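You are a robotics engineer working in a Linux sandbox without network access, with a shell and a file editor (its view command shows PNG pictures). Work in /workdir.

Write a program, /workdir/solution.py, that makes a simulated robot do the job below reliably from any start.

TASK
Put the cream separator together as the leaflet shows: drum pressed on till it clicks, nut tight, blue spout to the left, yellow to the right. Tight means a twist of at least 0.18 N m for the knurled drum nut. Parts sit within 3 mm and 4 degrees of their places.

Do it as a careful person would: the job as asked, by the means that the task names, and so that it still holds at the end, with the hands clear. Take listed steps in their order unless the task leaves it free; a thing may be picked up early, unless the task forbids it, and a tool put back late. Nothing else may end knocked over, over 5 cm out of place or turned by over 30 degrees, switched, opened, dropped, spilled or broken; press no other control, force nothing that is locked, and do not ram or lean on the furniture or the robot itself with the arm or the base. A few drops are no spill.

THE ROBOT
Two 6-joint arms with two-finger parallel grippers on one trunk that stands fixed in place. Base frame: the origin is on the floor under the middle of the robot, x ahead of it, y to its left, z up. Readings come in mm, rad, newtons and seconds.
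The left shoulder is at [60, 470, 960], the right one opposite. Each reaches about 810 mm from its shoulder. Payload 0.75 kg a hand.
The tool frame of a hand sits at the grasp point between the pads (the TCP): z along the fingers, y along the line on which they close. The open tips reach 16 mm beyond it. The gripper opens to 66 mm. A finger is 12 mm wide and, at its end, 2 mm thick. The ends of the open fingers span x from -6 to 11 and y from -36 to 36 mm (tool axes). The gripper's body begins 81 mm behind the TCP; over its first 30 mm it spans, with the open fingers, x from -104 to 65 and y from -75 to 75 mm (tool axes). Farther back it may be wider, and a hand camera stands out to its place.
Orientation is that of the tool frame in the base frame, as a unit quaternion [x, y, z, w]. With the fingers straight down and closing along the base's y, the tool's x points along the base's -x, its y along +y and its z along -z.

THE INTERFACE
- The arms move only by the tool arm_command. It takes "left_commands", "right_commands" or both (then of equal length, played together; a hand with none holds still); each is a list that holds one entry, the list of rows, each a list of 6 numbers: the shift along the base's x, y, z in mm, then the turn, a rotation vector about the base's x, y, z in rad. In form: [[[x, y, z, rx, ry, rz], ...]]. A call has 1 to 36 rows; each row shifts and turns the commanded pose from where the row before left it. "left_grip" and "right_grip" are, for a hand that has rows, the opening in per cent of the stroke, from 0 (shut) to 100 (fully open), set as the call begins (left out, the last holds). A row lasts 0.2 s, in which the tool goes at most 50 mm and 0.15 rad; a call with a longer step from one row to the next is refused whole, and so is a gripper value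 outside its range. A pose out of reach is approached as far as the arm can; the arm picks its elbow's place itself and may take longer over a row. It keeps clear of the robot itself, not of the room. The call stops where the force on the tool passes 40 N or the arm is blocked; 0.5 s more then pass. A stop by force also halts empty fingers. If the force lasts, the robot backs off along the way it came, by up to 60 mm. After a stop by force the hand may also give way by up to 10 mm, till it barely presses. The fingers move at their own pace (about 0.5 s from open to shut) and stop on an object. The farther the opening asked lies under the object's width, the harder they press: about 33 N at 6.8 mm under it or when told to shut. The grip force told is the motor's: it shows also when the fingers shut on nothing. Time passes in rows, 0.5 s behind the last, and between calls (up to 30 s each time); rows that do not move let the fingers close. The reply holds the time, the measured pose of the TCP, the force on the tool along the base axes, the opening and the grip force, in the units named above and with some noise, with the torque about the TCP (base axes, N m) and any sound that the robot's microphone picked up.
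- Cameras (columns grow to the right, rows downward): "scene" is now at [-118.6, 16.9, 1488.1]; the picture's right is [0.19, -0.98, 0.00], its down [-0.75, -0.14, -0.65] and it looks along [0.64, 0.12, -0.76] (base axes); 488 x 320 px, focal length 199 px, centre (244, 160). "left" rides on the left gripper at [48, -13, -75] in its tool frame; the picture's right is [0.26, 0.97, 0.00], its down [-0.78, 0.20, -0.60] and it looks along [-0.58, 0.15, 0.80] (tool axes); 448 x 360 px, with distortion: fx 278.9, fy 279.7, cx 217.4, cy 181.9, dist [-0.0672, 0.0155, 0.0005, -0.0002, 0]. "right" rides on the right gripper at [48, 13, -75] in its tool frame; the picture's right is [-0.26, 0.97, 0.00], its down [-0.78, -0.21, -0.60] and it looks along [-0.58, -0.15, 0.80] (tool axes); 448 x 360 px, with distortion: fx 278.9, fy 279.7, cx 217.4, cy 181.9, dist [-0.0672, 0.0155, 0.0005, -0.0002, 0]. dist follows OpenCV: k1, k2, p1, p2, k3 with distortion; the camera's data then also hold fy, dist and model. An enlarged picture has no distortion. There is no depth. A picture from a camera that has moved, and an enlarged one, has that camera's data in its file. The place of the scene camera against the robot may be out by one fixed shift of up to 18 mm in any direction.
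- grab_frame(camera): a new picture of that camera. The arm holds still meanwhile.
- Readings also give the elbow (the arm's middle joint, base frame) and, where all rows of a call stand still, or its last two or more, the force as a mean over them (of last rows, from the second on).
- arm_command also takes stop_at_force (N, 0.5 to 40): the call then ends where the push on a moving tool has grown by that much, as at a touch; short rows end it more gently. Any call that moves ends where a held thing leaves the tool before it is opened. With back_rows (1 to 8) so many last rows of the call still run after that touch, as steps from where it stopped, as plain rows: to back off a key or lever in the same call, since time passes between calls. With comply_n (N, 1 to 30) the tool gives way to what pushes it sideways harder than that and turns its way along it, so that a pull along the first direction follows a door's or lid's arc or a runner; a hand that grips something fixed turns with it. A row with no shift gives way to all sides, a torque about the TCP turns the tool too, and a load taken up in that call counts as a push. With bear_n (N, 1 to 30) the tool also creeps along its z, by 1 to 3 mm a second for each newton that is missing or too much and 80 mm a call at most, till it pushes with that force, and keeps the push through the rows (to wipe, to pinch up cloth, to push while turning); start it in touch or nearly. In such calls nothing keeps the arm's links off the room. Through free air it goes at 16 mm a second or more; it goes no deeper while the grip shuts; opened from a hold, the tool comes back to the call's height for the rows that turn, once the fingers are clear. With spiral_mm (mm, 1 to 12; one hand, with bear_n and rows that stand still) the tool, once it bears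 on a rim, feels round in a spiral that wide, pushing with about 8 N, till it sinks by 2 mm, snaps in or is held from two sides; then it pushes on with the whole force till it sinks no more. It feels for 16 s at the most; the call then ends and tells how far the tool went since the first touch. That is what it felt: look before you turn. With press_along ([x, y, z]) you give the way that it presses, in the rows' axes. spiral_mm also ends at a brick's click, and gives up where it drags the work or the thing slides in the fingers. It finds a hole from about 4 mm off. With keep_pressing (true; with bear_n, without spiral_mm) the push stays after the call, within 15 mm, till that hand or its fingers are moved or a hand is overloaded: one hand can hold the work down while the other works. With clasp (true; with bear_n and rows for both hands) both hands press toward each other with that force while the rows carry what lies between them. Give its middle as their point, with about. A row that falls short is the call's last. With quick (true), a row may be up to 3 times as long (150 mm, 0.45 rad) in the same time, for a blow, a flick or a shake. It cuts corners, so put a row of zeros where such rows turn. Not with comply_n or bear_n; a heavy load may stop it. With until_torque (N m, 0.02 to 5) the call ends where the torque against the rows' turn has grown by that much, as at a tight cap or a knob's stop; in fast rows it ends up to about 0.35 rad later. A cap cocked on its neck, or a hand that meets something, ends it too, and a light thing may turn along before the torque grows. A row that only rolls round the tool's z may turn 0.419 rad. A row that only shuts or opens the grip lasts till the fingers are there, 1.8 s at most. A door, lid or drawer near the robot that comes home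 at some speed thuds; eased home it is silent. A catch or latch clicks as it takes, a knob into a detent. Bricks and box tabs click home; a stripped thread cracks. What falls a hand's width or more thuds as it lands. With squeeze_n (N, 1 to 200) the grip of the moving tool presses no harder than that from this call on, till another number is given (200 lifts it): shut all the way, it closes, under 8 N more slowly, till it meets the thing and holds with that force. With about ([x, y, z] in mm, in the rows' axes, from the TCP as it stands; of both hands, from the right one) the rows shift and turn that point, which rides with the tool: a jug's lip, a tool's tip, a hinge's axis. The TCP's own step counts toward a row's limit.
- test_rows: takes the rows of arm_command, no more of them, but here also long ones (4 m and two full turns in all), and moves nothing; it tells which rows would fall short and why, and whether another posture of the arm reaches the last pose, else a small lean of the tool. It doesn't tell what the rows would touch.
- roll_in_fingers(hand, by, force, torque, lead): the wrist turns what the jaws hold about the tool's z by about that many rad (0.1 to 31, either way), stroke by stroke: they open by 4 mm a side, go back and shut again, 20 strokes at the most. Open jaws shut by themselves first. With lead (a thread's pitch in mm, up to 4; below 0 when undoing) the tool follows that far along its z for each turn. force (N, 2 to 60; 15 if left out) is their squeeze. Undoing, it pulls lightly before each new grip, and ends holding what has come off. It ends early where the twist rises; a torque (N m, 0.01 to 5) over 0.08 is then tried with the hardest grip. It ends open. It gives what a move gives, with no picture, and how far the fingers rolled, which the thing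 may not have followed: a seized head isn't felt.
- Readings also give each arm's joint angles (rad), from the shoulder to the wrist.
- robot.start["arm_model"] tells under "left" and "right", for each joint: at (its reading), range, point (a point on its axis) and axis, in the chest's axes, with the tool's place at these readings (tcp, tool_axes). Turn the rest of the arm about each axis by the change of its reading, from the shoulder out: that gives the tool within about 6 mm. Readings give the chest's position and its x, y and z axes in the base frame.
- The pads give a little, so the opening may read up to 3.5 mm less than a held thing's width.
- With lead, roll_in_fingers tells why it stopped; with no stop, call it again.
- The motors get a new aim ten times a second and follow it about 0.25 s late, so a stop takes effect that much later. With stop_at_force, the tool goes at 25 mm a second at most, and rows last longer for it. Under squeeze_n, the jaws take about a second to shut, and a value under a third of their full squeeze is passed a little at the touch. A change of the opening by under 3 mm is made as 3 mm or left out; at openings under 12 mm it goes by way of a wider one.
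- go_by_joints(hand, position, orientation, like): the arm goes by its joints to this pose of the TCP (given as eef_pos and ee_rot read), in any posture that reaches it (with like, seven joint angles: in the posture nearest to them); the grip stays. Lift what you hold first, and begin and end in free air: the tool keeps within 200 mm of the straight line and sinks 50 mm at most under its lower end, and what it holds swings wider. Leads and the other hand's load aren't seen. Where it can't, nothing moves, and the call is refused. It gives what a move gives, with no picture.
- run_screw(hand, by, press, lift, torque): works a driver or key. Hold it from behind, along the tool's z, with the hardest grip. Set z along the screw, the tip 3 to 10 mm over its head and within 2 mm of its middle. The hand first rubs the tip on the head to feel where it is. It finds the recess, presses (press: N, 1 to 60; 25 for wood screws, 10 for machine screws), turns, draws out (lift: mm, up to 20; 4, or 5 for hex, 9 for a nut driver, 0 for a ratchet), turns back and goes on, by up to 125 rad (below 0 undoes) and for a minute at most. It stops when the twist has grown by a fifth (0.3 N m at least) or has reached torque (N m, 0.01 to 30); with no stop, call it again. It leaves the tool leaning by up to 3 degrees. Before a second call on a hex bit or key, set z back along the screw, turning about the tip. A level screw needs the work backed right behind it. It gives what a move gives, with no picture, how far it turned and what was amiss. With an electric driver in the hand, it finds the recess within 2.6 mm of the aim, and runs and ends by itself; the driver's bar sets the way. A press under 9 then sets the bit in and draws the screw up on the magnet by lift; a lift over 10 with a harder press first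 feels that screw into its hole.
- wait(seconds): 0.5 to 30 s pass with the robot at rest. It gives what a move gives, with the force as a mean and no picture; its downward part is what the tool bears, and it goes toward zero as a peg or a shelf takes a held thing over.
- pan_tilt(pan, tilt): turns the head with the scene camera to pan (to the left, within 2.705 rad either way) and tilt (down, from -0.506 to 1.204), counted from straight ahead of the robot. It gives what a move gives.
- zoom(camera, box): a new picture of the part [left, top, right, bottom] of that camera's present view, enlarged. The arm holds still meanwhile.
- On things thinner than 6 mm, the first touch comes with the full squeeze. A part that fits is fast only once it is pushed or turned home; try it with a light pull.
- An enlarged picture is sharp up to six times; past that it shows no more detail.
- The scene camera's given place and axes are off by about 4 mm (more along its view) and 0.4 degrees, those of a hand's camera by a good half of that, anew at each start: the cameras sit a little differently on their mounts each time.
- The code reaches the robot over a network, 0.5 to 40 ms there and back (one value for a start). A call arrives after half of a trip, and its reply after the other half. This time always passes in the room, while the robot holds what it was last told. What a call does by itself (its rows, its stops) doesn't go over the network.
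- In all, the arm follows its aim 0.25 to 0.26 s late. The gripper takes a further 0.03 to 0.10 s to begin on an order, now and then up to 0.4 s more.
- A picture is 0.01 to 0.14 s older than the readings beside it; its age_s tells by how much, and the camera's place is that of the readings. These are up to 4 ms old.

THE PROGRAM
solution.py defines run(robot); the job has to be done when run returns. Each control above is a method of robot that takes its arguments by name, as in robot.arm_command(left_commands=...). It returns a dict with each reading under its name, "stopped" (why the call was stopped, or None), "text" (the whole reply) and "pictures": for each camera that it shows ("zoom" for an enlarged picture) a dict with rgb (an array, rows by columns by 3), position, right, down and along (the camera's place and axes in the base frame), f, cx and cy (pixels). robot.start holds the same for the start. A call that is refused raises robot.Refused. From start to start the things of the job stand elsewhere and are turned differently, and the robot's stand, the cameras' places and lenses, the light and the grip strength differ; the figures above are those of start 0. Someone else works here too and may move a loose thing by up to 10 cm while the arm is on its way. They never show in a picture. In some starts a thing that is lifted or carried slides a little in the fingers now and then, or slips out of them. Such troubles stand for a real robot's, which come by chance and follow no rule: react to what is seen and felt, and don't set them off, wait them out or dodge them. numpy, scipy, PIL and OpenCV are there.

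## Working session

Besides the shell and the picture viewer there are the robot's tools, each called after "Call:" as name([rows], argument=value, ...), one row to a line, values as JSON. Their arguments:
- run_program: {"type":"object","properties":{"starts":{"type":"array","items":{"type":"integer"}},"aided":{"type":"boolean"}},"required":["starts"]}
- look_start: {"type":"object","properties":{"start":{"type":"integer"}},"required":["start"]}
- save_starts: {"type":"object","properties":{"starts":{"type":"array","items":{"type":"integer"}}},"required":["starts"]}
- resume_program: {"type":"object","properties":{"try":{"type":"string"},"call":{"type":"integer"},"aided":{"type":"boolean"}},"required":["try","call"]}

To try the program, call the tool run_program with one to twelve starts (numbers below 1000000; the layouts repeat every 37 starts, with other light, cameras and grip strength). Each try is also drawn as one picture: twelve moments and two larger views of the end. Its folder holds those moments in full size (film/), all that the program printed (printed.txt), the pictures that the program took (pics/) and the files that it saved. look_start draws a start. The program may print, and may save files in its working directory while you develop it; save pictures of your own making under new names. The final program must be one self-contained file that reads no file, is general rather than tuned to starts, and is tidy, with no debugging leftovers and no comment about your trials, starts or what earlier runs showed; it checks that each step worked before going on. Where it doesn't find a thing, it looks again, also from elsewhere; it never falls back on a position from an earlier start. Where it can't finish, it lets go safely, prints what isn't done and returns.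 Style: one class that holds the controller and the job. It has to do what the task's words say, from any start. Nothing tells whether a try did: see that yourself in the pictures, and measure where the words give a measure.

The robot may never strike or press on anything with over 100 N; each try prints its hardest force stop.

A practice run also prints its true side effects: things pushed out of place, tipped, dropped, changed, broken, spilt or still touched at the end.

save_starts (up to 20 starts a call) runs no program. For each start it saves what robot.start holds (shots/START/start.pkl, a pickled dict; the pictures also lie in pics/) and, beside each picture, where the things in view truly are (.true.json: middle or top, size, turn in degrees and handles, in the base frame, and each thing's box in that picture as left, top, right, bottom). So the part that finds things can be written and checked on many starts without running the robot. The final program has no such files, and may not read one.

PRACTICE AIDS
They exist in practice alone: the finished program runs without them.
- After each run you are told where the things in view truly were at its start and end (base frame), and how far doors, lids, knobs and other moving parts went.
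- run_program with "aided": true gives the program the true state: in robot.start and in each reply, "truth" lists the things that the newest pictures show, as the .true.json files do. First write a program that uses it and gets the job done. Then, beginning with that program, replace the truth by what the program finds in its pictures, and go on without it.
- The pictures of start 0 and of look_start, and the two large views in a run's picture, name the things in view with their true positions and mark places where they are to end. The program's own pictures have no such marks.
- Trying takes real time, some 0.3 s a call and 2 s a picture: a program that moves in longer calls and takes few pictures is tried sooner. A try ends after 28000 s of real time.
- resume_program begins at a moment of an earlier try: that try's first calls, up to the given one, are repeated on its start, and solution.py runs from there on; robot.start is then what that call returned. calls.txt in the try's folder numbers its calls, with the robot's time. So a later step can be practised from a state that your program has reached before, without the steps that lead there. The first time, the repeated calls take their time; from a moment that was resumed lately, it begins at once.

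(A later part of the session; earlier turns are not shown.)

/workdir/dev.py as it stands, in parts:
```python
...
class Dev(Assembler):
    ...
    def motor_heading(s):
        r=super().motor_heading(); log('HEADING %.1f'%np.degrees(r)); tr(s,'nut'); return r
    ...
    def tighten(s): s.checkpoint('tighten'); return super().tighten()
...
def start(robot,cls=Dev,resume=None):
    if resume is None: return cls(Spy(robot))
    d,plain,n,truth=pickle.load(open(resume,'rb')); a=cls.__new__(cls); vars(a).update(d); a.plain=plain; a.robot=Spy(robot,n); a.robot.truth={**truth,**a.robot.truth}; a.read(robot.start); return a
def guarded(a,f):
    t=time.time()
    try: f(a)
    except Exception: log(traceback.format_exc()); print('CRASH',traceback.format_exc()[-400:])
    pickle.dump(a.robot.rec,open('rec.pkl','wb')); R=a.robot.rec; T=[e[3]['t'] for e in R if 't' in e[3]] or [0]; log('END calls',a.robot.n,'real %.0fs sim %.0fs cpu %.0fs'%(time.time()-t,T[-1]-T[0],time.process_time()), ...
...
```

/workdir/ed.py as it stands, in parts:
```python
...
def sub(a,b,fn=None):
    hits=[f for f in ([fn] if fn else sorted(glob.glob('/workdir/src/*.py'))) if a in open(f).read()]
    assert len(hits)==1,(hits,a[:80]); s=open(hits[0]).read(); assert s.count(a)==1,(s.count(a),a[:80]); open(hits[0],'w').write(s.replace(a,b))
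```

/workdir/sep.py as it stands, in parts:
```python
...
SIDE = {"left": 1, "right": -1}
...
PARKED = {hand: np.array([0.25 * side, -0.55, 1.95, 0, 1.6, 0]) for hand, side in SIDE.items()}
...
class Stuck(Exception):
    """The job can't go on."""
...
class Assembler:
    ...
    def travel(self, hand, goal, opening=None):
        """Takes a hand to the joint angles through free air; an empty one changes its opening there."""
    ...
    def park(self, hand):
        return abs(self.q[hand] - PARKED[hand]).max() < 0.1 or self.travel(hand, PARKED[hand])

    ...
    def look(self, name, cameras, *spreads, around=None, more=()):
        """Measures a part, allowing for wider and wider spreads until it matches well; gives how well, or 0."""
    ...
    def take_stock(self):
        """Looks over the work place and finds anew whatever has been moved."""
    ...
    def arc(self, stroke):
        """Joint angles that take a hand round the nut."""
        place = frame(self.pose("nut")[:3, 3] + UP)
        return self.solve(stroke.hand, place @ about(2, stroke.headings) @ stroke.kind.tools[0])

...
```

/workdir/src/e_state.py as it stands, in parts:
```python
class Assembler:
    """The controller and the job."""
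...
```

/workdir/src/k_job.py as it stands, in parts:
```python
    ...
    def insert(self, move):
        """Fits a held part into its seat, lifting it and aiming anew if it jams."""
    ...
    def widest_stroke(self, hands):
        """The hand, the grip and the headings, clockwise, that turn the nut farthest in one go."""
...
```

```bash
cd /workdir && cat src/f_fit.py src/g_find.py; cat ed.py build.py
```

```text
    # ------------------------------------------------------------ fitting shapes to pictures

    def sensitivity(self, pose_of, keys, state):
        """How a pose shifts and turns in the room with each entry of the state."""
        rates, back = np.zeros((6, len(state))), inv(pose_of(state))
        for key in keys:
            for i in range(self.slot[key].start, self.slot[key].stop):
                change = pose_of(state + 1e-6 * (np.arange(len(state)) == i)) @ back - np.eye(4)
                rates[:, i] = change[(0, 1, 2, 2, 0, 1), (3, 3, 3, 1, 2, 0)] / 1e-6
        return rates

    def views(self, pics, names, state):
        """One record for each body in each picture: its visible outline and what moves it there."""
        def arm(hand):
            return [(hand, kind) for kind in ARM_ERRORS] if hand in SIDE else []

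        found, part_rates = [], {}
        for pic in pics:
            camera, obstacles = self.camera(pic, state), self.obstacles(pic, state)
            camera_rates = self.sensitivity(lambda s: self.camera(pic, s), arm(pic.camera) or ["scene"], state)
            for name, body in ((name, body) for name in names for body in SHAPES[name]):
                pose = self.pose(name, state)
                points, tangents = visible_outline(pic, camera, [body], pose, obstacles)
                if len(points) < 8:
                    continue
                if name not in part_rates:
                    keys = [name] + arm(self.held.get(name)) + ["motor"] * (name in self.seated)
                    part_rates[name] = self.sensitivity(lambda s: self.pose(name, s), keys, state)
                scale = pic.focal[0] / np.median(norm(moved(pose, points) - camera[:3, 3], axis=1))
                found.append(Record(pic=pic, name=name, body=body, points=points, tangents=tangents, scale=scale,
                                    rates=part_rates[name] - camera_rates, quality=0.0))
        return found

    def traced(self, view, state):
        """A view's pixels and normals, and the pixels' rates with the part's shift and turn."""
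        pose = self.pose(view.name, state)
        points = moved(pose, view.points)
        pixels, normals, rates = trace(view.pic, self.camera(view.pic, state), points,
                                       view.tangents @ pose[:3, :3].T)
        return pixels, normals, np.concatenate([rates, np.cross(points[:, None], rates)], -1)

    def search(self, views, state):
        """Samples the state within its uncertainty for the one whose outlines lie best on edges."""
        values, vectors = np.linalg.eigh(self.cov)
        root = vectors * np.sqrt(values.clip(0))
        every, parts = 1 + sum(len(view.points) for view in views) // 300, []
        for view in views:
            pixels, normals, rates = (array[::every] for array in self.traced(view, state))
            parts.append((view.pic, pixels, normals, rates @ (view.rates @ root)))
        across = np.vstack([(normals[..., None] * rates).sum(1) for _, _, normals, rates in parts])
        _, sway, ways = np.linalg.svd(across / np.sqrt(len(across)), full_matrices=False)
        if sway[0] < 1.5:
            return state
        ways, sway = ways[sway > 0.4][:10], sway[sway > 0.4][:10]
        blur = 2 ** int(np.clip(np.log2(sway[0] / 2.5), 1, 3))
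        trials = self.random.normal(size=(int(np.clip(300 * np.prod(np.maximum(sway / blur, 1)), 600, 12000)),
                                          len(sway))) * 1.2
        while True:
            trials = trials.astype(np.float32)
            score = sum(agreement(pic, (rates @ ways.T).astype(np.float32) @ trials.T
                                  + pixels[..., None].astype(np.float32), normals, max(blur, 1.2))
                        for pic, pixels, normals, rates in parts) / len(across) - 0.004 * (trials ** 2).sum(1)
            best = trials[np.argsort(-score)[:25]]
            if blur < 1:
                return state + root @ ways.T @ best[0]
            spread = np.minimum(0.6 * blur / sway, 0.6)
            trials = np.vstack([best] + [best + spread * self.random.normal(size=best.shape) for _ in range(30)])
            blur /= 1.7

    def refine(self, views, state):
        """Pulls the outlines on to the nearest edges; gives the new state and what was learnt."""
        size = len(state)
        for reach in (3.5, 2.5, 2.0):
            rows = []
            for view in views:
                pixels, normals, rates = self.traced(view, state)
                coarse = max(1.0, 0.4 * view.scale)
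                gaps, clear = nearest_edges(view.pic, pixels, normals, reach * coarse)
                rows.append((view, (normals[..., None] * rates).sum(1), gaps, clear, coarse))
            start = state
            for _ in range(3):
                information, pull = np.zeros((size, size)), np.zeros(size)
                for view, rates, gaps, clear, coarse in rows:
                    rest = (gaps - rates @ (view.rates @ (state - start))) / coarse
                    view.quality = np.mean((clear > 0) * np.exp(-rest ** 2))
                    weights = (clear / (1 + (rest / (0.3 * reach)) ** 2) ** 2 * min(1, 30 / len(gaps))
                               / (0.3 ** 2 + (0.2 * view.scale) ** 2))
                    own = rates.T @ (rates * weights[:, None])
                    information += view.rates.T @ own @ view.rates
                    pull += view.rates.T @ (rates.T @ (weights * gaps) + own @ (view.rates @ (start - self.state)))
                state = self.state + np.linalg.solve(np.eye(size) + self.cov @ information, self.cov @ pull)
        return state, information

    def fit(self, pics, names):
        """Updates the belief from the parts that match their pictures; gives all the views."""
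        views = self.views(pics, names, self.state)
        if not views:
            return views
        state = self.search(views, self.state)
        if state is not self.state:
            views = self.views(pics, names, state)
        state, information = self.refine(views, state)
        good = [view for view in views if view.quality > MATCHED]
        if good:
            if len(good) < len(views):
                state, information = self.refine(good, state)
            cov = np.linalg.solve(np.eye(len(state)) + self.cov @ information, self.cov)
            self.state, self.cov = state, (cov + cov.T) / 2
        return views

    # ------------------------------------------------------------ finding things

    def ground(self, points, doubt=0.0):
        """The height of the board or the table under the points; within a doubt of the edge, the table's."""
        if "board" not in self.anchor:
            return np.full(points.shape[:-1], TABLE + BOARD_THICKNESS)
        on_board = (abs(points[..., :2] - self.pose("board")[:2, 3]) < BOARD_HALF - doubt).all(-1)
        return TABLE + BOARD_THICKNESS * on_board

    def resting(self, name, spot, attitude):
        """The pose of a part with its middle over a spot, lowered on to the ground."""
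        pose = frame((*(spot[:2] - moved(attitude, SHAPES[name][0].centre)[:2]), 0)) @ attitude
        points = moved(pose, SPARSE[name])
        return raised(pose, self.ground(spot) - moved(pose, SKINS[name])[:, 2].min()
                      if np.ptp(self.ground(points)) == 0 else (self.ground(points) - points[:, 2]).max())

    def colour(self, pic, name, state):
        camera = self.camera(pic, state)
        points = moved(self.pose(name, state), DENSE[name][:600])
        points = points + unit(camera[:3, 3] - points)
        points = points[in_picture(pic, moved(inv(camera), points))]
        points = points[unhidden(points, camera[:3, 3], self.obstacles(pic, state))]
        if len(points) < 5:
            return None
        columns, rows = project(pic, moved(inv(camera), points)).round().astype(int).T
        red, green, blue = np.log(pic.rgb[rows, columns].mean(0) + 1)
        return np.array([(red + green + blue) / 3, red - blue, green - (red + blue) / 2])

    def colour_match(self, pic, name, state):
        colour, board = (self.colour(pic, key, state) if key in self.anchor else None for key in (name, "board"))
        if colour is None or board is None:
            return 1.0
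        return 1 / (1 + norm((colour - board - COLOURS[name]) / (0.7, 0.45, 0.18)) ** 4)

    def unexplained(self, pic):
        """The picture without the edges of the things that are known already."""
        to_camera, covered = inv(self.camera(pic)), np.zeros(pic.field.shape, np.uint8)
        bodies = [(body, self.pose(name)) for name in self.anchor if name != "board" for body in SHAPES[name]]
        for hand in SIDE:
            bodies += self.arm_bodies(hand)[:2 if hand == pic.camera else None]
        for body, pose in bodies:
            points = moved(to_camera @ pose, body.skin[::len(body.skin) // 1500 + 1])
            points = points[(points[:, 2] > 25) & (abs(points[:, :2]).max(1) < 1.3 * points[:, 2])]
            if len(points):
                cv2.fillConvexPoly(covered, cv2.convexHull(project(pic, points).round().astype(np.int32)), 1)
        field = pic.field * (cv2.dilate(covered, np.ones((5, 5))) == 0)
        return Record(**{**vars(pic), "field": field, "blurred": {}})

    def proposals(self, pic, name, attitudes, low, high):
        """The likeliest resting poses of a part within a rectangle, best first."""
        pic, camera, found = self.unexplained(pic), self.camera(pic), []
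        bodies = SHAPES[name][:1] if name in SPOUTS else SHAPES[name]
        counts = np.ceil((high - low) / 160).astype(int)
        cell = (high - low) / counts
        offsets = np.stack(np.meshgrid(*(np.arange(-c / 2, c / 2, 4) for c in cell), [0]), -1).reshape(-1, 3)
        for index, attitude in itertools.product(np.ndindex(*counts), attitudes):
            spot = np.r_[low + (np.array(index) + 0.5) * cell, 0]
            pose = frame(spot - moved(attitude, bodies[0].centre)) @ attitude
            pose = raised(pose, self.ground(spot) - moved(pose, SPARSE[name])[:, 2].min())
            points, tangents = visible_outline(pic, camera, bodies, pose, as_obstacles(bodies, pose), 7)
            if len(points) < 8:
                continue
            points = moved(pose, points)
            normals = trace(pic, camera, points, tangents @ pose[:3, :3].T)[1]
            shifts = offsets + np.outer(self.ground(spot + offsets) - self.ground(spot), UP)
            local = (moved(inv(camera), points).astype(np.float32)[:, None]
                     + (shifts @ camera[:3, :3]).astype(np.float32))
            scores = agreement(pic, project(pic, local).transpose(0, 2, 1), normals, 2.5) / (len(points) + 10)
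            for _ in range(2):
                best = scores.argmax()
                found.append((scores[best], spot + offsets[best], attitude))
                scores[norm(offsets - offsets[best], axis=1) < 25] = -1
        chosen = []
        for _, spot, attitude in sorted(found, key=lambda entry: -entry[0]):
            if len(chosen) < 10 and all(norm(spot - other) > 15 or abs(attitude - turned).max() > 0.5
                                        for other, turned in chosen):
                chosen.append((spot, attitude))
        return chosen

    def spout_turn(self, pics, name, pose):
        """The turn of a spout about its axis that lays its tube where the pictures show one."""
        def score(turn):
            trial, total, count = pose @ turn, 0.0, 10
            for pic, camera in zip(pics, cameras):
                points, tangents = visible_outline(pic, camera, SHAPES[name][1:], trial,
                                                   as_obstacles(SHAPES[name], trial), 3)
                pixels, normals, _ = trace(pic, camera, moved(trial, points), tangents @ trial[:3, :3].T)
                total, count = total + agreement(pic, pixels[..., None], normals, 2.5)[0], count + len(points)
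            return total / count

        cameras = [self.camera(pic) for pic in pics]
        return max(about(2, np.radians(np.arange(0, 360, 2))), key=score)

    def guesses(self, pic, name, spot, attitude):
        """Poses near a proposal with their spreads: on the board, on the table, and across the board's edge."""
        pose = self.resting(name, spot, attitude)
        spin = 0.0 if name in ROUND and abs(attitude[2, 2]) > 0.99 else 0.1
        if name in SPOUTS:
            pose = pose @ self.spout_turn([pic], name, pose)
        if abs(attitude[2, 2]) < 0.99 and name in SEATS:
            return [(pose, (5, 5, 4, 0.15, 0.15, 0.1))]
        level = raised(pose, self.ground(spot) - moved(pose, SKINS[name])[:, 2].min())
        flat = (5, 5, 0.3, 0.003, 0.003, spin)
        if name not in SEATS:
            return [(level, flat)]
        heights = moved(attitude, SKINS[name])[:, 2]
        foot = norm(SKINS[name][heights < heights.min() + 1, :2], axis=1).max()
        ray, found = moved(level, SHAPES[name][0].centre) - self.camera(pic)[:3, 3], []
        for floor in (TABLE, TABLE + BOARD_THICKNESS):
            shift = ray / ray[2] * (floor - self.ground(spot))
            away = (spot + shift - self.pose("board")[:3, 3])[:2]
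            beyond = abs(away) - BOARD_HALF
            if beyond.max() > foot - 3 if floor == TABLE else beyond.max() < 3:
                found.append((frame(shift) @ level, flat))
        if -10 < beyond.max() < foot + 10 and foot > BOARD_THICKNESS:
            outward = np.r_[np.sign(away) * (beyond == beyond.max()), 0]
            slope = np.arctan(BOARD_THICKNESS / (foot + max(beyond.max(), 0)))
            tipped = frame(turn=slope * np.cross(UP, outward)) @ frame(turn=untwist(pose)[3:])
            found.append((self.resting(name, spot, tipped), (5, 5, 2, 0.08, 0.08, spin)))
        return found

    def find(self, name, pics, ways, low, high):
        """Searches a rectangle for a part in groups of attitudes; the first picture proposes, all judge."""
        self.forget(name)
        best, most = None, 0.0
        for spot, attitude in [entry for way in ways for entry in self.proposals(pics[0], name, way, low, high)]:
            for pose, spread in self.guesses(pics[0], name, spot, attitude):
                self.assume(name, pose, spread)
                views = self.views(pics, [name], self.state)
                if views:
                    state = self.search(views, self.state)
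                    views = self.views(pics, [name], state)
                if views:
                    state, _ = self.refine(views, state)
                    count = sum(len(view.points) for view in views)
                    quality = (sum(view.quality * len(view.points) for view in views) / count
                               * self.colour_match(pics[0], name, state))
                    evidence, points = (quality - 0.35) * np.sqrt(count), moved(self.pose(name, state), DENSE[name])
                    sunk = (self.ground(points, 2.5) - points[:, 2]).max() > 6.5
                    if quality > 0.45 and evidence > max(most, 1.0) and not sunk:
                        best, most = (self.pose(name, state), spread), evidence
                self.forget(name)
        if best:
            self.assume(name, best[0], np.array(best[1]) * 0.6)
            self.fit(pics, [name])
        return most

import glob
def sub(a,b,fn=None):
    hits=[f for f in ([fn] if fn else sorted(glob.glob('/workdir/src/*.py'))) if a in open(f).read()]
    assert len(hits)==1,(hits,a[:80]); s=open(hits[0]).read(); assert s.count(a)==1,(s.count(a),a[:80]); open(hits[0],'w').write(s.replace(a,b))
import glob
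def build():
    s=''.join(open(f).read() for f in sorted(glob.glob('/workdir/src/*.py')))
    open('/workdir/sep.py','w').write(s)
if __name__=='__main__': build()
```

```bash
cd /workdir && cat > /tmp/e6.py <<'EOF'
from ed import sub
sub('''        for _ in range(6):
            for hand in SIDE:
                self.park(hand)
            self.take_stock()
            self.look("nut", ["scene"], (0, 0, 2, 0, 0, 0))
            stroke, tight = self.widest_stroke(SIDE), False
''','''        for _ in range(6):
            self.park_both()
            self.take_stock()
            self.look("nut", ["scene"], (0, 0, 2, 0, 0, 0))
            stroke, tight = self.widest_stroke(SIDE), False
''')
sub('''            if tight:
                return
        raise Stuck("the nut could not be made tight")''','''            if tight:
                self.park_both()
                return self.take_stock()
        raise Stuck("the nut could not be made tight")''')
sub('''            if runs:
                found.append(Record(name="nut", hand=hand, kind=kind, headings=headings[max(runs, key=len)]))''',
'''            found += [Record(name="nut", hand=hand, kind=kind, headings=headings[run]) for run in runs if len(run) > 6]''')
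sub('''        for hand in SIDE:
            self.park(hand)


def run(robot):''','''        self.park_both()


def run(robot):''')
sub('''        for hand in SIDE:
            self.park(hand)
        overview = self.overview()
        lost''','''        self.park_both()
        overview = self.overview()
        lost''')
sub('''< 0.1 or self.travel(hand, PARKED[hand])
''','''< 0.1 or self.travel(hand, PARKED[hand])

    def park_both(self):
        for hand in SIDE:
            self.park(hand)
''')
EOF
PYTHONPATH=. python /tmp/e6.py && python build.py && python -c "import sep" && grep -n "CHECKPOINT tighten" runs/038_start*/log.txt; grep STROKE runs/038_start58/log.txt | cut -c1-170 | head -70; cat solution.py
```

```text
runs/038_start49/log.txt:162:CHECKPOINT tighten call 240
runs/038_start56/log.txt:177:CHECKPOINT tighten call 250
runs/038_start58/log.txt:175:CHECKPOINT tighten call 253
runs/038_start61/log.txt:176:CHECKPOINT tighten call 251
STROKE (0, 17, 8) 0.07 h173.4 rel 339 z936 motor [514.0, -25.0] -90 helper [-5  4 20] [  4.8  40.  130.3]
STROKE (0, 17, 8) 0.12 h173.1 rel 262 z936 motor [514.0, -25.0] -90 helper [-4  3 20] [  5.2  39.8 130.3]
STROKE (0, 17, 8) 0.12 h172.9 rel 203 z936 motor [514.0, -25.0] -90 helper [-1  3 20] [  5.4  39.6 130.3]
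STROKE (0, 17, 8) 0.16 h172.8 rel 145 z935 motor [514.0, -25.0] -90 helper [-5  4 19] [  5.3  39.2 130.3]
STROKE (0, 17, 8) 0.04 h172.4 rel 109 z935 motor [514.0, -26.0] -90 helper [-2  2 20] [  5.4  38.7 130. ]
STROKE (0, 17, 8) 0.09 h172.4 rel 54 z935 motor [514.0, -26.0] -90 helper [-1  3 20] [  5.6  38.7 130. ]
STROKE (0, 17, 8) None h172.1 rel 27 z935 motor [514.0, -26.0] -90 helper [-4  2  0] [  5.3  38.8 130.6]
STROKE (0, 16, 8) 0.08 h171.6 rel 315 z934 motor [514.0, -26.0] -90 helper [-3  5 22] [  4.2  39.5 130.4]
STROKE (0, 16, 8) 0.08 h171.4 rel 246 z934 motor [514.0, -26.0] -90 helper [-3  5 22] [  4.4  39.3 130.4]
STROKE (0, 16, 8) 0.07 h171.0 rel 165 z934 motor [514.0, -26.0] -90 helper [-2  4 22] [  4.3  39.1 130.5]
STROKE (0, 16, 8) 0.07 h171.0 rel 105 z933 motor [515.0, -27.0] -90 helper [-3  3 22] [  4.4  38.9 130.5]
STROKE (0, 16, 8) 0.06 h170.5 rel 45 z933 motor [515.0, -27.0] -90 helper [-2  3 22] [  4.4  38.8 130.5]
STROKE (0, 16, 8) 0.05 h170.2 rel 344 z933 motor [515.0, -27.0] -90 helper [-1  3 22] [  4.2  39.  130.4]
STROKE (0, 16, 8) 0.05 h170.5 rel 256 z932 motor [515.0, -27.0] -90 helper [-2  3 20] [  4.2  39.  130.5]
STROKE (0, 16, 8) None h170.4 rel 256 z932 motor [515.0, -27.0] -90 helper [-2  3 21] [  4.5  39.8 130.5]
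STROKE (0, 16, 8) 0.11 h169.3 rel 164 z932 motor [515.0, -27.0] -90 helper [-1  2 20] [  5.5  39.5 129.4]
STROKE (0, 16, 8) 0.08 h168.4 rel 96 z932 motor [515.0, -27.0] -90 helper [-1  2 19] [  5.7  40.5 129.9]
STROKE (0, 16, 8) 0.11 h168.3 rel 14 z931 motor [515.0, -27.0] -90 helper [ 0  1 20] [  5.6  40.4 129.9]
STROKE (0, 16, 8) 0.07 h168.0 rel 284 z931 motor [515.0, -27.0] -90 helper [-1  1 19] [  5.4  40.4 130.3]
STROKE (0, 16, 8) 0.1 h167.7 rel 194 z930 motor [515.0, -27.0] -90 helper [ 0  0 20] [  5.4  40.3 130.2]
STROKE (0, 16, 8) 0.08 h167.2 rel 104 z930 motor [515.0, -27.0] -90 helper [-1  1 20] [  5.4  40.3 130.2]
STROKE (0, 16, 8) 0.09 h166.7 rel 14 z929 motor [515.0, -27.0] -90 helper [ 0  1 20] [  5.3  40.1 130.2]
STROKE (0, 16, 8) 0.08 h166.3 rel 314 z929 motor [515.0, -27.0] -90 helper [-1  1 20] [  5.2  40.1 130.1]
STROKE (0, 16, 8) 0.1 h166.0 rel 224 z929 motor [515.0, -27.0] -90 helper [ 0  1 20] [  5.1  39.9 130.1]
STROKE (0, 16, 8) 0.13 h165.6 rel 153 z928 motor [515.0, -27.0] -90 helper [-1  1 20] [  5.   39.8 130.1]
STROKE (0, 16, 8) 0.13 h165.2 rel 75 z928 motor [515.0, -27.0] -90 helper [ 0  1 19] [  4.7  39.6 130.1]
STROKE (0, 16, 8) 0.07 h164.9 rel 343 z928 motor [515.0, -27.0] -90 helper [ 0  1 19] [  4.8  39.6 130.1]
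STROKE (0, 16, 8) 0.11 h164.5 rel 255 z927 motor [515.0, -27.0] -90 helper [-1  1 19] [  4.8  39.6 130.1]
STROKE (0, 16, 8) 0.09 h164.1 rel 168 z927 motor [515.0, -27.0] -90 helper [ 4 -2 20] [  4.8  39.6 130.1]
STROKE (0, 16, 8) 0.05 h164.3 rel 110 z926 motor [515.0, -27.0] -90 helper [ 2 -2 19] [  4.6  40.1 130.1]
STROKE (0, 16, 8) 0.08 h163.9 rel 55 z926 motor [515.0, -27.0] -90 helper [ 2  0 20] [  4.6  40.6 130. ]
STROKE (0, 16, 8) 0.1 h163.7 rel 53 z926 motor [515.0, -27.0] -90 helper [ 1  0 19] [  4.5  40.4 130. ]
STROKE (0, 16, 8) 0.12 h163.8 rel 53 z926 motor [515.0, -27.0] -90 helper [ 1  0 19] [  4.4  40.4 130. ]
STROKE (0, 16, 8) 0.08 h163.7 rel 53 z926 motor [515.0, -27.0] -90 helper [ 0  0 18] [  4.4  40.5 130. ]
STROKE (0, 16, 8) 0.13 h163.8 rel 53 z926 motor [515.0, -27.0] -90 helper [ 0 -1 19] [  4.4  40.4 130. ]
STROKE (0, 16, 8) 0.09 h163.8 rel 53 z926 motor [515.0, -27.0] -90 helper [ 1  0 19] [  4.4  40.4 130. ]
STROKE (0, 16, 8) 0.11 h163.7 rel 53 z926 motor [515.0, -27.0] -90 helper [ 1  0 20] [  4.5  40.4 130. ]
STROKE (0, 16, 8) 0.13 h163.7 rel 53 z926 motor [515.0, -27.0] -90 helper [-2  2 19] [  4.4  40.3 129.9]
STROKE (0, 16, 8) 0.26 h163.6 rel 53 z926 motor [515.0, -27.0] -90 helper [-1  2 19] [  4.2  40.2 129.8]
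STROKE (0, 16, 8) 0.14 h163.7 rel 51 z926 motor [515.0, -27.0] -90 helper [ 0  1 18] [  4.4  40.1 129.8]
STROKE (0, 16, 8) 0.14 h163.8 rel 51 z926 motor [514.0, -27.0] -90 helper [ 0  1 19] [  4.4  40.  129.8]
STROKE (0, 16, 8) 0.18 h163.7 rel 51 z926 motor [514.0, -27.0] -90 helper [ 0  1 19] [  4.3  40.1 129.8]
import sys; sys.path.insert(0,'/workdir')
from dev import *
def run(robot): guarded(start(robot),lambda a:a.run())
```

```bash
cd /workdir && cat > solution.py <<'EOF'
import sys; sys.path.insert(0,'/workdir')
from dev import *
def job(a):
    Assembler.tighten(a); a.motor_heading()
def run(robot): guarded(start(robot,resume='/workdir/runs/038_start58/ck_tighten.pkl'),job)
EOF
```

```text
(no output)
```

Call:
resume_program(try="038_start58", call=253, aided=true)

```text
start 58: the program ran to its end; ended at 769 s after 319 calls; force stops 0; side effects: none; picture: runs/039_start58/film.png
truly, at the start (base frame, mm): dividing cone middle [350.0, -62.0, 775.0], turned -90.0 degrees; drum cover middle [330.0, -158.0, 780.0], turned -2.0 degrees; skim milk spout middle [555.0, -265.0, 774.0], turned 0.0 degrees; cream spout middle [390.0, -312.0, 774.0], turned 180.0 degrees; float chamber middle [370.0, 147.0, 779.0], turned -90.0 degrees; milk float middle [294.0, 273.0, 768.0], turned -10.0 degrees; separator bowl middle [530.0, 273.0, 800.0], turned -90.0 degrees; milk stopper middle [647.0, 127.0, 802.0], turned -99.0 degrees; separator drum middle [308.0, 36.0, 792.0], turned -155.0 degrees; knurled drum nut middle [449.0, -137.0, 764.0], turned -75.0 degrees; separator motor middle [515.0, -25.0, 820.0], turned -90.0 degrees; dairy board middle [465.0, -25.0, 764.0], turned -90.0 degrees
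truly, at the end (base frame, mm): drum cover middle [513.0, -25.0, 898.0], turned 11.0 degrees; skim milk spout middle [555.0, -266.0, 774.0], turned 0.0 degrees; cream spout middle [390.0, -312.0, 774.0], turned 180.0 degrees; float chamber middle [370.0, 147.0, 779.0], turned -90.0 degrees; milk float middle [290.0, 273.0, 767.0], turned -12.0 degrees; separator bowl middle [530.0, 273.0, 800.0], turned -90.0 degrees; milk stopper middle [647.0, 127.0, 802.0], turned -99.0 degrees; separator drum middle [514.0, -25.0, 899.0], turned -154.0 degrees; knurled drum nut middle [514.0, -25.0, 926.0], turned -42.0 degrees; scrap tray middle [435.0, 645.0, 764.0], turned -90.0 degrees; brass thumb nut middle [340.0, 780.0, 758.0], turned -90.0 degrees
```

```bash
cd /workdir && grep -E "STROKE|HEADING|END|!|TRUE" runs/039_start58/log.txt | cut -c1-170; tail -30 runs/039_start58/log.txt | cut -c1-170
```

```text
STROKE ((0, 17), 8, 0) 0.07 h173.6 rel 340 z936 motor [514.0, -25.0] -90 helper [-2  2 20] [  6.9  40.4 130.7]
STROKE ((0, 17), 8, 0) 0.08 h173.4 rel 252 z936 motor [514.0, -25.0] -90 helper [-1  2 20] [  7.1  40.1 130.7]
STROKE ((0, 17), 8, 0) 0.13 h173.0 rel 161 z935 motor [514.0, -25.0] -90 helper [ 0  1 19] [  7.2  39.9 130.7]
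STROKE ((0, 17), 8, 0) 0.09 h172.6 rel 71 z935 motor [514.0, -25.0] -90 helper [ 0  2 19] [  7.3  39.8 130.7]
STROKE ((0, 17), 8, 0) 0.11 h172.7 rel 341 z935 motor [514.0, -25.0] -90 helper [ 2  0 20] [  7.2  40.  130.7]
STROKE ((0, 17), 8, 0) 0.1 h171.5 rel 251 z934 motor [514.0, -25.0] -90 helper [ 0  1 19] [  7.2  41.  131.3]
STROKE ((0, 17), 8, 0) 0.07 h171.2 rel 162 z934 motor [514.0, -25.0] -90 helper [ 0  0 19] [  7.2  40.7 131.3]
STROKE ((0, 17), 8, 0) 0.06 h170.8 rel 71 z933 motor [514.0, -25.0] -90 helper [ 1  0 20] [  7.2  40.4 131.2]
STROKE ((0, 17), 8, 0) 0.1 h170.4 rel 341 z933 motor [514.0, -25.0] -90 helper [-1  0 19] [  7.4  40.3 131.2]
STROKE ((0, 17), 8, 0) 0.06 h170.5 rel 251 z932 motor [514.0, -25.0] -90 helper [ 0  1 18] [  7.   40.6 131.2]
STROKE ((0, 17), 8, 0) 0.09 h170.1 rel 162 z932 motor [514.0, -25.0] -90 helper [ 0  2 18] [  7.1  40.9 131.2]
STROKE ((0, 17), 8, 0) 0.08 h169.7 rel 71 z931 motor [514.0, -25.0] -90 helper [ 1  1 19] [  7.1  41.1 131.2]
STROKE ((0, 17), 8, 0) 0.11 h169.4 rel 342 z931 motor [514.0, -25.0] -90 helper [ 1  1 19] [  6.9  41.1 131.2]
STROKE ((0, 17), 8, 0) None h168.3 rel 342 z931 motor [514.0, -25.0] -90 helper [-1  1 20] [  6.9  41.  131.3]
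STROKE ((0, 16), 8, 0) 0.07 h167.4 rel 264 z931 motor [514.0, -25.0] -90 helper [ 2 -1 19] [  4.9  39.  130.1]
STROKE ((0, 16), 8, 0) 0.08 h167.1 rel 195 z930 motor [514.0, -25.0] -90 helper [ 1  0 20] [  5.1  38.7 130.1]
STROKE ((0, 16), 8, 0) 0.11 h166.6 rel 114 z930 motor [514.0, -25.0] -90 helper [ 1  0 19] [  5.1  38.5 130.1]
STROKE ((0, 16), 8, 0) 0.09 h166.2 rel 45 z930 motor [514.0, -25.0] -90 helper [ 0  0 19] [  5.2  38.4 130.1]
STROKE ((0, 16), 8, 0) 0.02 h165.8 rel 335 z929 motor [514.0, -25.0] -90 helper [ 0  1 20] [  5.   38.3 130.1]
STROKE ((0, 16), 8, 0) 0.13 h165.6 rel 254 z929 motor [514.0, -25.0] -90 helper [ 1  1 19] [  5.2  38.1 130.1]
STROKE ((0, 16), 8, 0) 0.05 h165.1 rel 181 z929 motor [514.0, -25.0] -90 helper [-1  0 19] [  5.3  38.  130. ]
STROKE ((0, 16), 8, 0) 0.07 h165.0 rel 105 z928 motor [514.0, -25.0] -90 helper [ 0  0 19] [  5.6  38.2 130. ]
STROKE ((0, 16), 8, 0) 0.07 h164.8 rel 44 z928 motor [514.0, -25.0] -90 helper [-1  0 20] [  5.7  38.2 130. ]
STROKE ((0, 16), 8, 0) 0.05 h164.3 rel 344 z928 motor [514.0, -25.0] -90 helper [ 0  1 19] [  5.8  38.3 130. ]
STROKE (range(5, 12, 2), 200, 2) 0.12 h164.3 rel 311 z927 motor [514.0, -25.0] -90 helper [-1  1 19] [  5.5  38.8 130. ]
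STROKE ((0, 16), 8, 0) 0.09 h164.2 rel 224 z927 motor [514.0, -25.0] -90 helper [ 0  1 19] [  5.5  38.8 129.9]
STROKE (range(5, 12, 2), 200, 2) 0.12 h163.6 rel 192 z927 motor [514.0, -25.0] -90 helper [ 0  1 19] [  5.4  39.3 129.8]
STROKE ((0, 16), 8, 0) 0.07 h163.4 rel 107 z926 motor [514.0, -25.0] -90 helper [ 0  1 18] [  5.6  39.1 129.9]
STROKE (range(5, 12, 2), 200, 2) 0.14 h162.8 rel 71 z926 motor [514.0, -25.0] -90 helper [ 0  2 19] [  5.5  39.4 129.8]
STROKE ((0, 16), 8, 0) None h162.8 rel 71 z926 motor [514.0, -25.0] -90 helper [ 1  1 18] [  5.7  39.3 129.8]
STROKE ((0, 16), 8, 0) 0.09 h162.8 rel 56 z926 motor [514.0, -25.0] -90 helper [-1  2 21] [  4.7  40.  130.1]
STROKE (range(5, 12, 2), 200, 2) 0.38 h162.6 rel 48 z926 motor [514.0, -25.0] -90 helper [-2  3 20] [  4.8  40.4 130.1]
STROKE (range(5, 12, 2), 200, 2) 0.34 h162.6 rel 48 z926 motor [514.0, -25.0] -90 helper [-1  3 21] [  4.8  40.8 130.1]
HEADING 0.3
TRUE nut [ -0.   0. 162.] yaw -42.0 tilt 0 foot [162. 174.] motor [514.0, -25.0, 820.0] -90.0
END calls 572 real 1273s sim 524s cpu 12s {'zoom': (60, 20), 'grab_frame': (19, 9), 'arm_command': (240, 1234)}
 0542 match nut q0.50 R:mot44,dru24,nut50/98 (0.7 -0.2 162.8 tilt 0.4 0.3) err[ 0.7 -0.2  0.8] tt0
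  543 drive r 1 miss [0.4 0.5 0.7|0.1 -0.1 0.4] F [-10  -6   0] w46.0 
  544 grip r 0 -> 28.1 f8.7
  545 drive r 16 miss [-0.1 -0.4 0.7|-0.2 -0.2 -0.4] F [-5 -6  1] w28.5 {'push': 0, 'learn': False}
  546 grip r 46 -> 45.6 f0.0
STROKE ((0, 16), 8, 0) 0.09 h162.8 rel 56 z926 motor [514.0, -25.0] -90 helper [-1  2 21] [  4.7  40.  130.1]
  547 drive r 12 miss [-1.3 0.9 0.9|0.1 -0.0 -0.4] F [-6 -5  0] w45.6 
 0548 match nut q0.56 R:mot37,dru45,nut56/98 (0.7 -0.2 162.6 tilt 0.5 0.3) err[ 0.8 -0.2  0.6] tt0
  549 drive r 1 miss [-0.7 -0.5 0.6|0.1 -0.1 0.1] F [-6 -3  0] w45.6 
  550 grip r 0 -> 27.7 f33.5
  551 drive r 2 miss [1.2 1.0 1.6|0.3 -0.3 0.2] F [2 1 6] w27.4 {'push': 2, 'learn': False}
  552 drive r 2 miss [1.6 1.5 0.9|-0.0 -0.5 0.3] F [4 2 6] w27.4 {'push': 2, 'learn': False}
  553 drive r 2 miss [2.5 2.2 0.7|-0.0 -0.6 0.4] F [5 4 5] w27.4 {'push': 2, 'learn': False}
  554 grip r 46 -> 46.4 f0.1
STROKE (range(5, 12, 2), 200, 2) 0.38 h162.6 rel 48 z926 motor [514.0, -25.0] -90 helper [-2  3 20] [  4.8  40.4 130.1]
  555 drive r 7 miss [-0.0 -0.6 1.2|0.0 0.1 -0.2] F [-7 -4  1] w46.4 
 0556 match nut q0.70 R:mot38,dru50,nut70/99 (0.7 -0.3 162.6 tilt 0.6 0.2) err[ 0.8 -0.2  0.6] tt0
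  557 grip r 0 -> 27.7 f32.7
  558 drive r 2 miss [1.6 1.7 2.0|0.2 -0.4 0.4] F [3 1 6] w27.7 {'push': 2, 'learn': False}
  559 drive r 2 miss [2.3 3.0 1.3|0.3 -0.6 0.1] F [4 2 4] w27.0 {'push': 2, 'learn': False}
  560 drive r 2 miss [2.9 3.4 0.8|0.2 -1.0 0.4] F [8 6 4] w27.4 {'push': 2, 'learn': False}
  561 grip r 46 -> 46.4 f0.0
STROKE (range(5, 12, 2), 200, 2) 0.34 h162.6 rel 48 z926 motor [514.0, -25.0] -90 helper [-1  3 21] [  4.8  40.8 130.1]
  562 drive r 4 miss [-0.0 0.3 0.2|-0.1 -0.3 -0.4] F [-6 -3  1] w46.4 
  563 drive r 6 miss [0.8 1.2 -1.2|-0.1 -0.3 0.3] F [ 6  4 -2] w46.4 
  564 drive l 6 miss [-0.0 0.1 2.6|-0.0 0.3 0.1] F [2 0 4] w65.7 
  565 drive r 3 miss [-1.7 2.0 -3.1|-0.1 0.3 0.0] F [ 4 -2  2] w46.4 
HEADING 0.3
TRUE nut [ -0.   0. 162.] yaw -42.0 tilt 0 foot [162. 174.] motor [514.0, -25.0, 820.0] -90.0
END calls 572 real 1273s sim 524s cpu 12s {'zoom': (60, 20), 'grab_frame': (19, 9), 'arm_command': (240, 1234)}
```

```bash
cd /workdir && grep -B9 -A3 "STROKE.*None" runs/039_start58/log.txt | cut -c1-200; grep "match nut" runs/039_start58/log.txt | cut -c1-110 | head -50
```

```text
  355 drive r 18 miss [0.4 0.6 1.3|0.2 -0.4 -0.0] F [-11  -6   0] w46.0 
 0356 match nut q0.54 R:mot42,flo46,dru38,cov31,nut54/113 (0.7 -0.2 169.4 tilt 0.2 -0.0) err[ 0.7 -0.2  2.4] tt0
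  357 grip r 0 -> 28.1 f9.0
  358 drive r 17 miss [2.7 2.1 1.6|-0.1 -0.2 -0.7] F [-5 -6  2] w27.7 {'push': 0, 'learn': False}
  359 grip r 46 -> 46.0 f0.0
STROKE ((0, 17), 8, 0) 0.11 h169.4 rel 342 z931 motor [514.0, -25.0] -90 helper [ 1  1 19] [  6.9  41.1 131.2]
  360 drive r 18 miss [1.0 0.0 0.6|-0.0 0.1 -0.2] F [-11  -6  -1] w46.0 
 0361 match nut q0.28 R:mot46,flo50,dru27,cov31,nut28/111 (0.7 -0.2 169.4 tilt 0.2 -0.0) err[ 0.7 -0.2  2.4] tt0
 0364 match nut q0.38 S:dru43,nut79/32 L:dru26,nut22/109 R:mot44,flo48,dru42,cov30,nut42/111 (0.3 0.1 168.3 tilt 0.3 0.1) err[0.3 0.1 1.3] tt0
STROKE ((0, 17), 8, 0) None h168.3 rel 342 z931 motor [514.0, -25.0] -90 helper [-1  1 20] [  6.9  41.  131.3]
  365 drive r 10 miss [3.5 1.0 -2.0|0.1 -0.0 0.0] F [ 7  4 -2] w46.0 
  366 drive r 6 miss [0.2 2.4 -0.5|0.2 -0.0 -0.1] F [ 5  4 -1] w46.0 
  367 drive l 6 miss [-0.3 0.6 1.3|0.1 0.0 -0.0] F [3 0 2] w65.7 
--
  501 drive r 12 miss [1.0 -0.5 0.6|0.4 -0.1 0.0] F [-7 -3  0] w46.4 
 0502 match nut q0.54 R:flo29,dru29,nut54/112 (0.8 -0.3 162.8 tilt 0.6 0.3) err[ 0.9 -0.2  0.8] tt0
  503 drive r 1 miss [1.1 -1.1 0.7|-0.1 0.0 0.1] F [ 0  0 -2] w46.4 
  504 drive r 1 miss [1.7 -0.7 0.9|0.0 -0.5 0.0] F [8 5 1] w46.4 
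  505 drive r 1 miss [1.5 -0.4 1.0|-0.0 -0.3 -0.0] F [7 4 0] w46.4 
  506 drive r 1 miss [0.9 -1.0 -1.9|-0.2 0.1 -0.4] F [12  7 -1] w46.4 
  507 drive r 1 miss [0.8 0.6 -1.3|0.0 -0.3 -0.2] F [6 4 1] w46.4 
  508 grip r 0 -> 33.1 f8.9
  509 grip r 46 -> 46.0 f0.1
STROKE ((0, 16), 8, 0) None h162.8 rel 71 z926 motor [514.0, -25.0] -90 helper [ 1  1 18] [  5.7  39.3 129.8]
  510 drive r 9 miss [-0.5 -0.3 -1.8|-0.2 0.0 0.1] F [ 6  3 -2] w46.0 
  511 drive r 6 miss [-2.7 1.4 -1.4|0.2 0.2 0.3] F [ 6  6 -1] w46.0 
  512 drive l 9 miss [1.0 1.1 1.1|-0.1 0.1 0.1] F [3 0 1] w65.7 
 0262 match nut q0.89 S:nut89/56 (0.4 -0.0 173.0 tilt 0.6 -0.3) err[ 0.4 -0.   0. ] tt0
 0270 match nut q0.69 R:mot49,dru36,cov43,nut69/124 (0.5 -0.1 172.9 tilt 0.5 -0.2) err[ 0.5 -0.1 -0.1] tt0
 0277 match nut q0.59 R:mot34,flo47,dru34,cov48,nut59/109 (0.5 -0.1 173.6 tilt 0.5 -0.2) err[ 0.6 -0.1  0.6] t
 0282 match nut q0.53 R:mot30,dru40,nut53/109 (0.6 -0.1 173.4 tilt 0.4 -0.2) err[ 0.6 -0.1  1.4] tt0
 0292 match nut q0.60 R:mot35,flo50,dru36,cov43,nut60/109 (0.7 -0.1 173.0 tilt 0.4 -0.2) err[ 0.7 -0.1  1. ] t
 0299 match nut q0.60 R:mot34,flo47,dru33,cov49,nut60/111 (0.7 -0.1 172.6 tilt 0.4 -0.2) err[ 0.8 -0.1  1.6] t
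 0304 match nut q0.60 R:mot38,flo45,dru39,cov27,nut60/111 (0.8 -0.1 172.7 tilt 0.4 -0.1) err[ 0.8 -0.1  1.7] t
 0310 match nut q0.23 R:mot33,flo42,dru26,cov49,nut23/113 (0.8 -0.1 172.7 tilt 0.4 -0.2) err[ 0.8 -0.1  1.7] t
 0313 match nut q0.50 S:dru37,nut85/33 L:dru27,nut27/101 R:mot27,flo47,dru20,cov48,nut60/111 (0.6 -0.1 171.5 t
 0318 match nut q0.58 R:mot26,flo47,dru21,nut58/109 (0.6 -0.1 171.2 tilt 0.4 -0.1) err[ 0.7 -0.1  1.2] tt0
 0326 match nut q0.55 R:mot29,flo43,dru27,nut55/113 (0.7 -0.1 170.8 tilt 0.4 -0.1) err[ 0.7 -0.1  0.8] tt0
 0333 match nut q0.52 R:mot34,flo44,dru38,nut52/111 (0.7 -0.2 170.4 tilt 0.3 -0.1) err[ 0.8 -0.2  1.4] tt0
 0338 match nut q0.60 R:mot40,dru49,cov25,nut60/113 (0.7 -0.2 170.5 tilt 0.3 -0.1) err[ 0.7 -0.2  1.5] tt0
 0343 match nut q0.58 R:mot45,flo49,cov25,nut58/111 (0.7 -0.2 170.1 tilt 0.3 -0.1) err[ 0.7 -0.2  2.1] tt0
 0351 match nut q0.58 R:mot44,flo42,dru48,cov29,nut58/111 (0.7 -0.2 169.7 tilt 0.2 -0.1) err[ 0.7 -0.2  1.7] t
 0356 match nut q0.54 R:mot42,flo46,dru38,cov31,nut54/113 (0.7 -0.2 169.4 tilt 0.2 -0.0) err[ 0.7 -0.2  2.4] t
 0361 match nut q0.28 R:mot46,flo50,dru27,cov31,nut28/111 (0.7 -0.2 169.4 tilt 0.2 -0.0) err[ 0.7 -0.2  2.4] t
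 0364 match nut q0.38 S:dru43,nut79/32 L:dru26,nut22/109 R:mot44,flo48,dru42,cov30,nut42/111 (0.3 0.1 168.3 ti
 0375 match nut q0.88 S:nut88/56 (0.1 -0.0 167.9 tilt 0.3 0.1) err[ 0.2 -0.   0.9] tt0
 0384 match nut q0.61 R:bow47,cov42,nut61/130 (0.3 -0.1 167.3 tilt 0.2 0.0) err[ 0.3 -0.   0.3] tt0
 0391 match nut q0.62 R:mot39,flo47,cov37,nut62/133 (0.3 -0.1 167.4 tilt 0.2 0.1) err[ 0.3 -0.   0.4] tt0
 0400 match nut q0.61 R:flo46,cov26,nut61/133 (0.2 -0.1 167.1 tilt 0.2 0.0) err[ 0.3 -0.1  0.1] tt0
 0405 match nut q0.65 R:flo44,cov19,nut65/133 (0.3 -0.1 166.6 tilt 0.3 0.1) err[ 0.3 -0.1  0.6] tt0
 0411 match nut q0.66 R:flo46,cov25,nut66/133 (0.3 -0.1 166.2 tilt 0.3 0.0) err[ 0.3 -0.1  0.2] tt0
 0421 match nut q0.62 R:flo45,cov15,nut62/134 (0.3 -0.2 165.8 tilt 0.3 0.1) err[ 0.4 -0.1 -0.2] tt0
 0428 match nut q0.60 R:flo43,cov21,nut60/135 (0.4 -0.2 165.6 tilt 0.3 0.1) err[ 0.4 -0.2  0.6] tt0
 0437 match nut q0.68 R:flo43,cov19,nut68/138 (0.4 -0.2 165.1 tilt 0.4 0.1) err[ 0.4 -0.2  0.1] tt0
 0442 match nut q0.53 R:flo40,nut53/139 (0.4 -0.3 165.0 tilt 0.4 0.1) err[ 0.5 -0.2  0. ] tt0
 0447 match nut q0.54 R:mot46,flo33,nut54/142 (0.4 -0.3 164.8 tilt 0.4 0.1) err[ 0.5 -0.2  0.8] tt0
 0456 match nut q0.52 R:mot50,flo39,dru48,nut52/138 (0.5 -0.3 164.3 tilt 0.5 0.1) err[ 0.5 -0.3  0.3] tt0
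 0462 match nut q0.72 R:mot35,nut72/143 (0.6 -0.4 164.3 tilt 0.5 0.2) err[ 0.6 -0.3  0.3] tt0
 0475 match nut q0.63 R:mot40,flo35,nut63/138 (0.7 -0.3 164.2 tilt 0.6 0.2) err[ 0.7 -0.3  1.2] tt0
 0482 match nut q0.68 R:mot29,nut68/142 (0.7 -0.3 163.6 tilt 0.6 0.2) err[ 0.7 -0.3  0.6] tt0
 0490 match nut q0.58 R:mot47,flo30,dru38,nut58/137 (0.8 -0.3 163.4 tilt 0.6 0.2) err[ 0.9 -0.3  0.4] tt0
 0495 match nut q0.66 R:mot27,dru39,nut66/120 (0.8 -0.3 162.8 tilt 0.7 0.2) err[ 0.9 -0.2  0.8] tt0
 0502 match nut q0.54 R:flo29,dru29,nut54/112 (0.8 -0.3 162.8 tilt 0.6 0.3) err[ 0.9 -0.2  0.8] tt0
 0526 match nut q0.83 S:nut83/45 (0.6 -0.2 162.5 tilt 0.5 0.3) err[ 0.7 -0.2  0.5] tt0
 0535 match nut q0.66 R:mot35,bow49,nut66/118 (0.7 -0.2 162.9 tilt 0.4 0.3) err[ 0.7 -0.2  0.9] tt0
 0542 match nut q0.50 R:mot44,dru24,nut50/98 (0.7 -0.2 162.8 tilt 0.4 0.3) err[ 0.7 -0.2  0.8] tt0
 0548 match nut q0.56 R:mot37,dru45,nut56/98 (0.7 -0.2 162.6 tilt 0.5 0.3) err[ 0.8 -0.2  0.6] tt0
 0556 match nut q0.70 R:mot38,dru50,nut70/99 (0.7 -0.3 162.6 tilt 0.6 0.2) err[ 0.8 -0.2  0.6] tt0
```

```bash
cd /workdir && cat > /tmp/e7.py <<'EOF'
from ed import sub
sub('''    def arc(self, stroke, rise=1.0):''','''    def arc(self, stroke, rise=1.5):''')
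sub('''self.arc(stroke, -0.5)[first''','''self.arc(stroke, 0.0)[first''')
sub('''        for _ in range(6):
            self.park_both()''','''        for _ in range(10):
            self.park_both()''')
EOF
PYTHONPATH=. python /tmp/e7.py && python build.py && python -c "import sep" && cp full.py solution.py && cp -r src old/src_040
```

```text
(no output)
```

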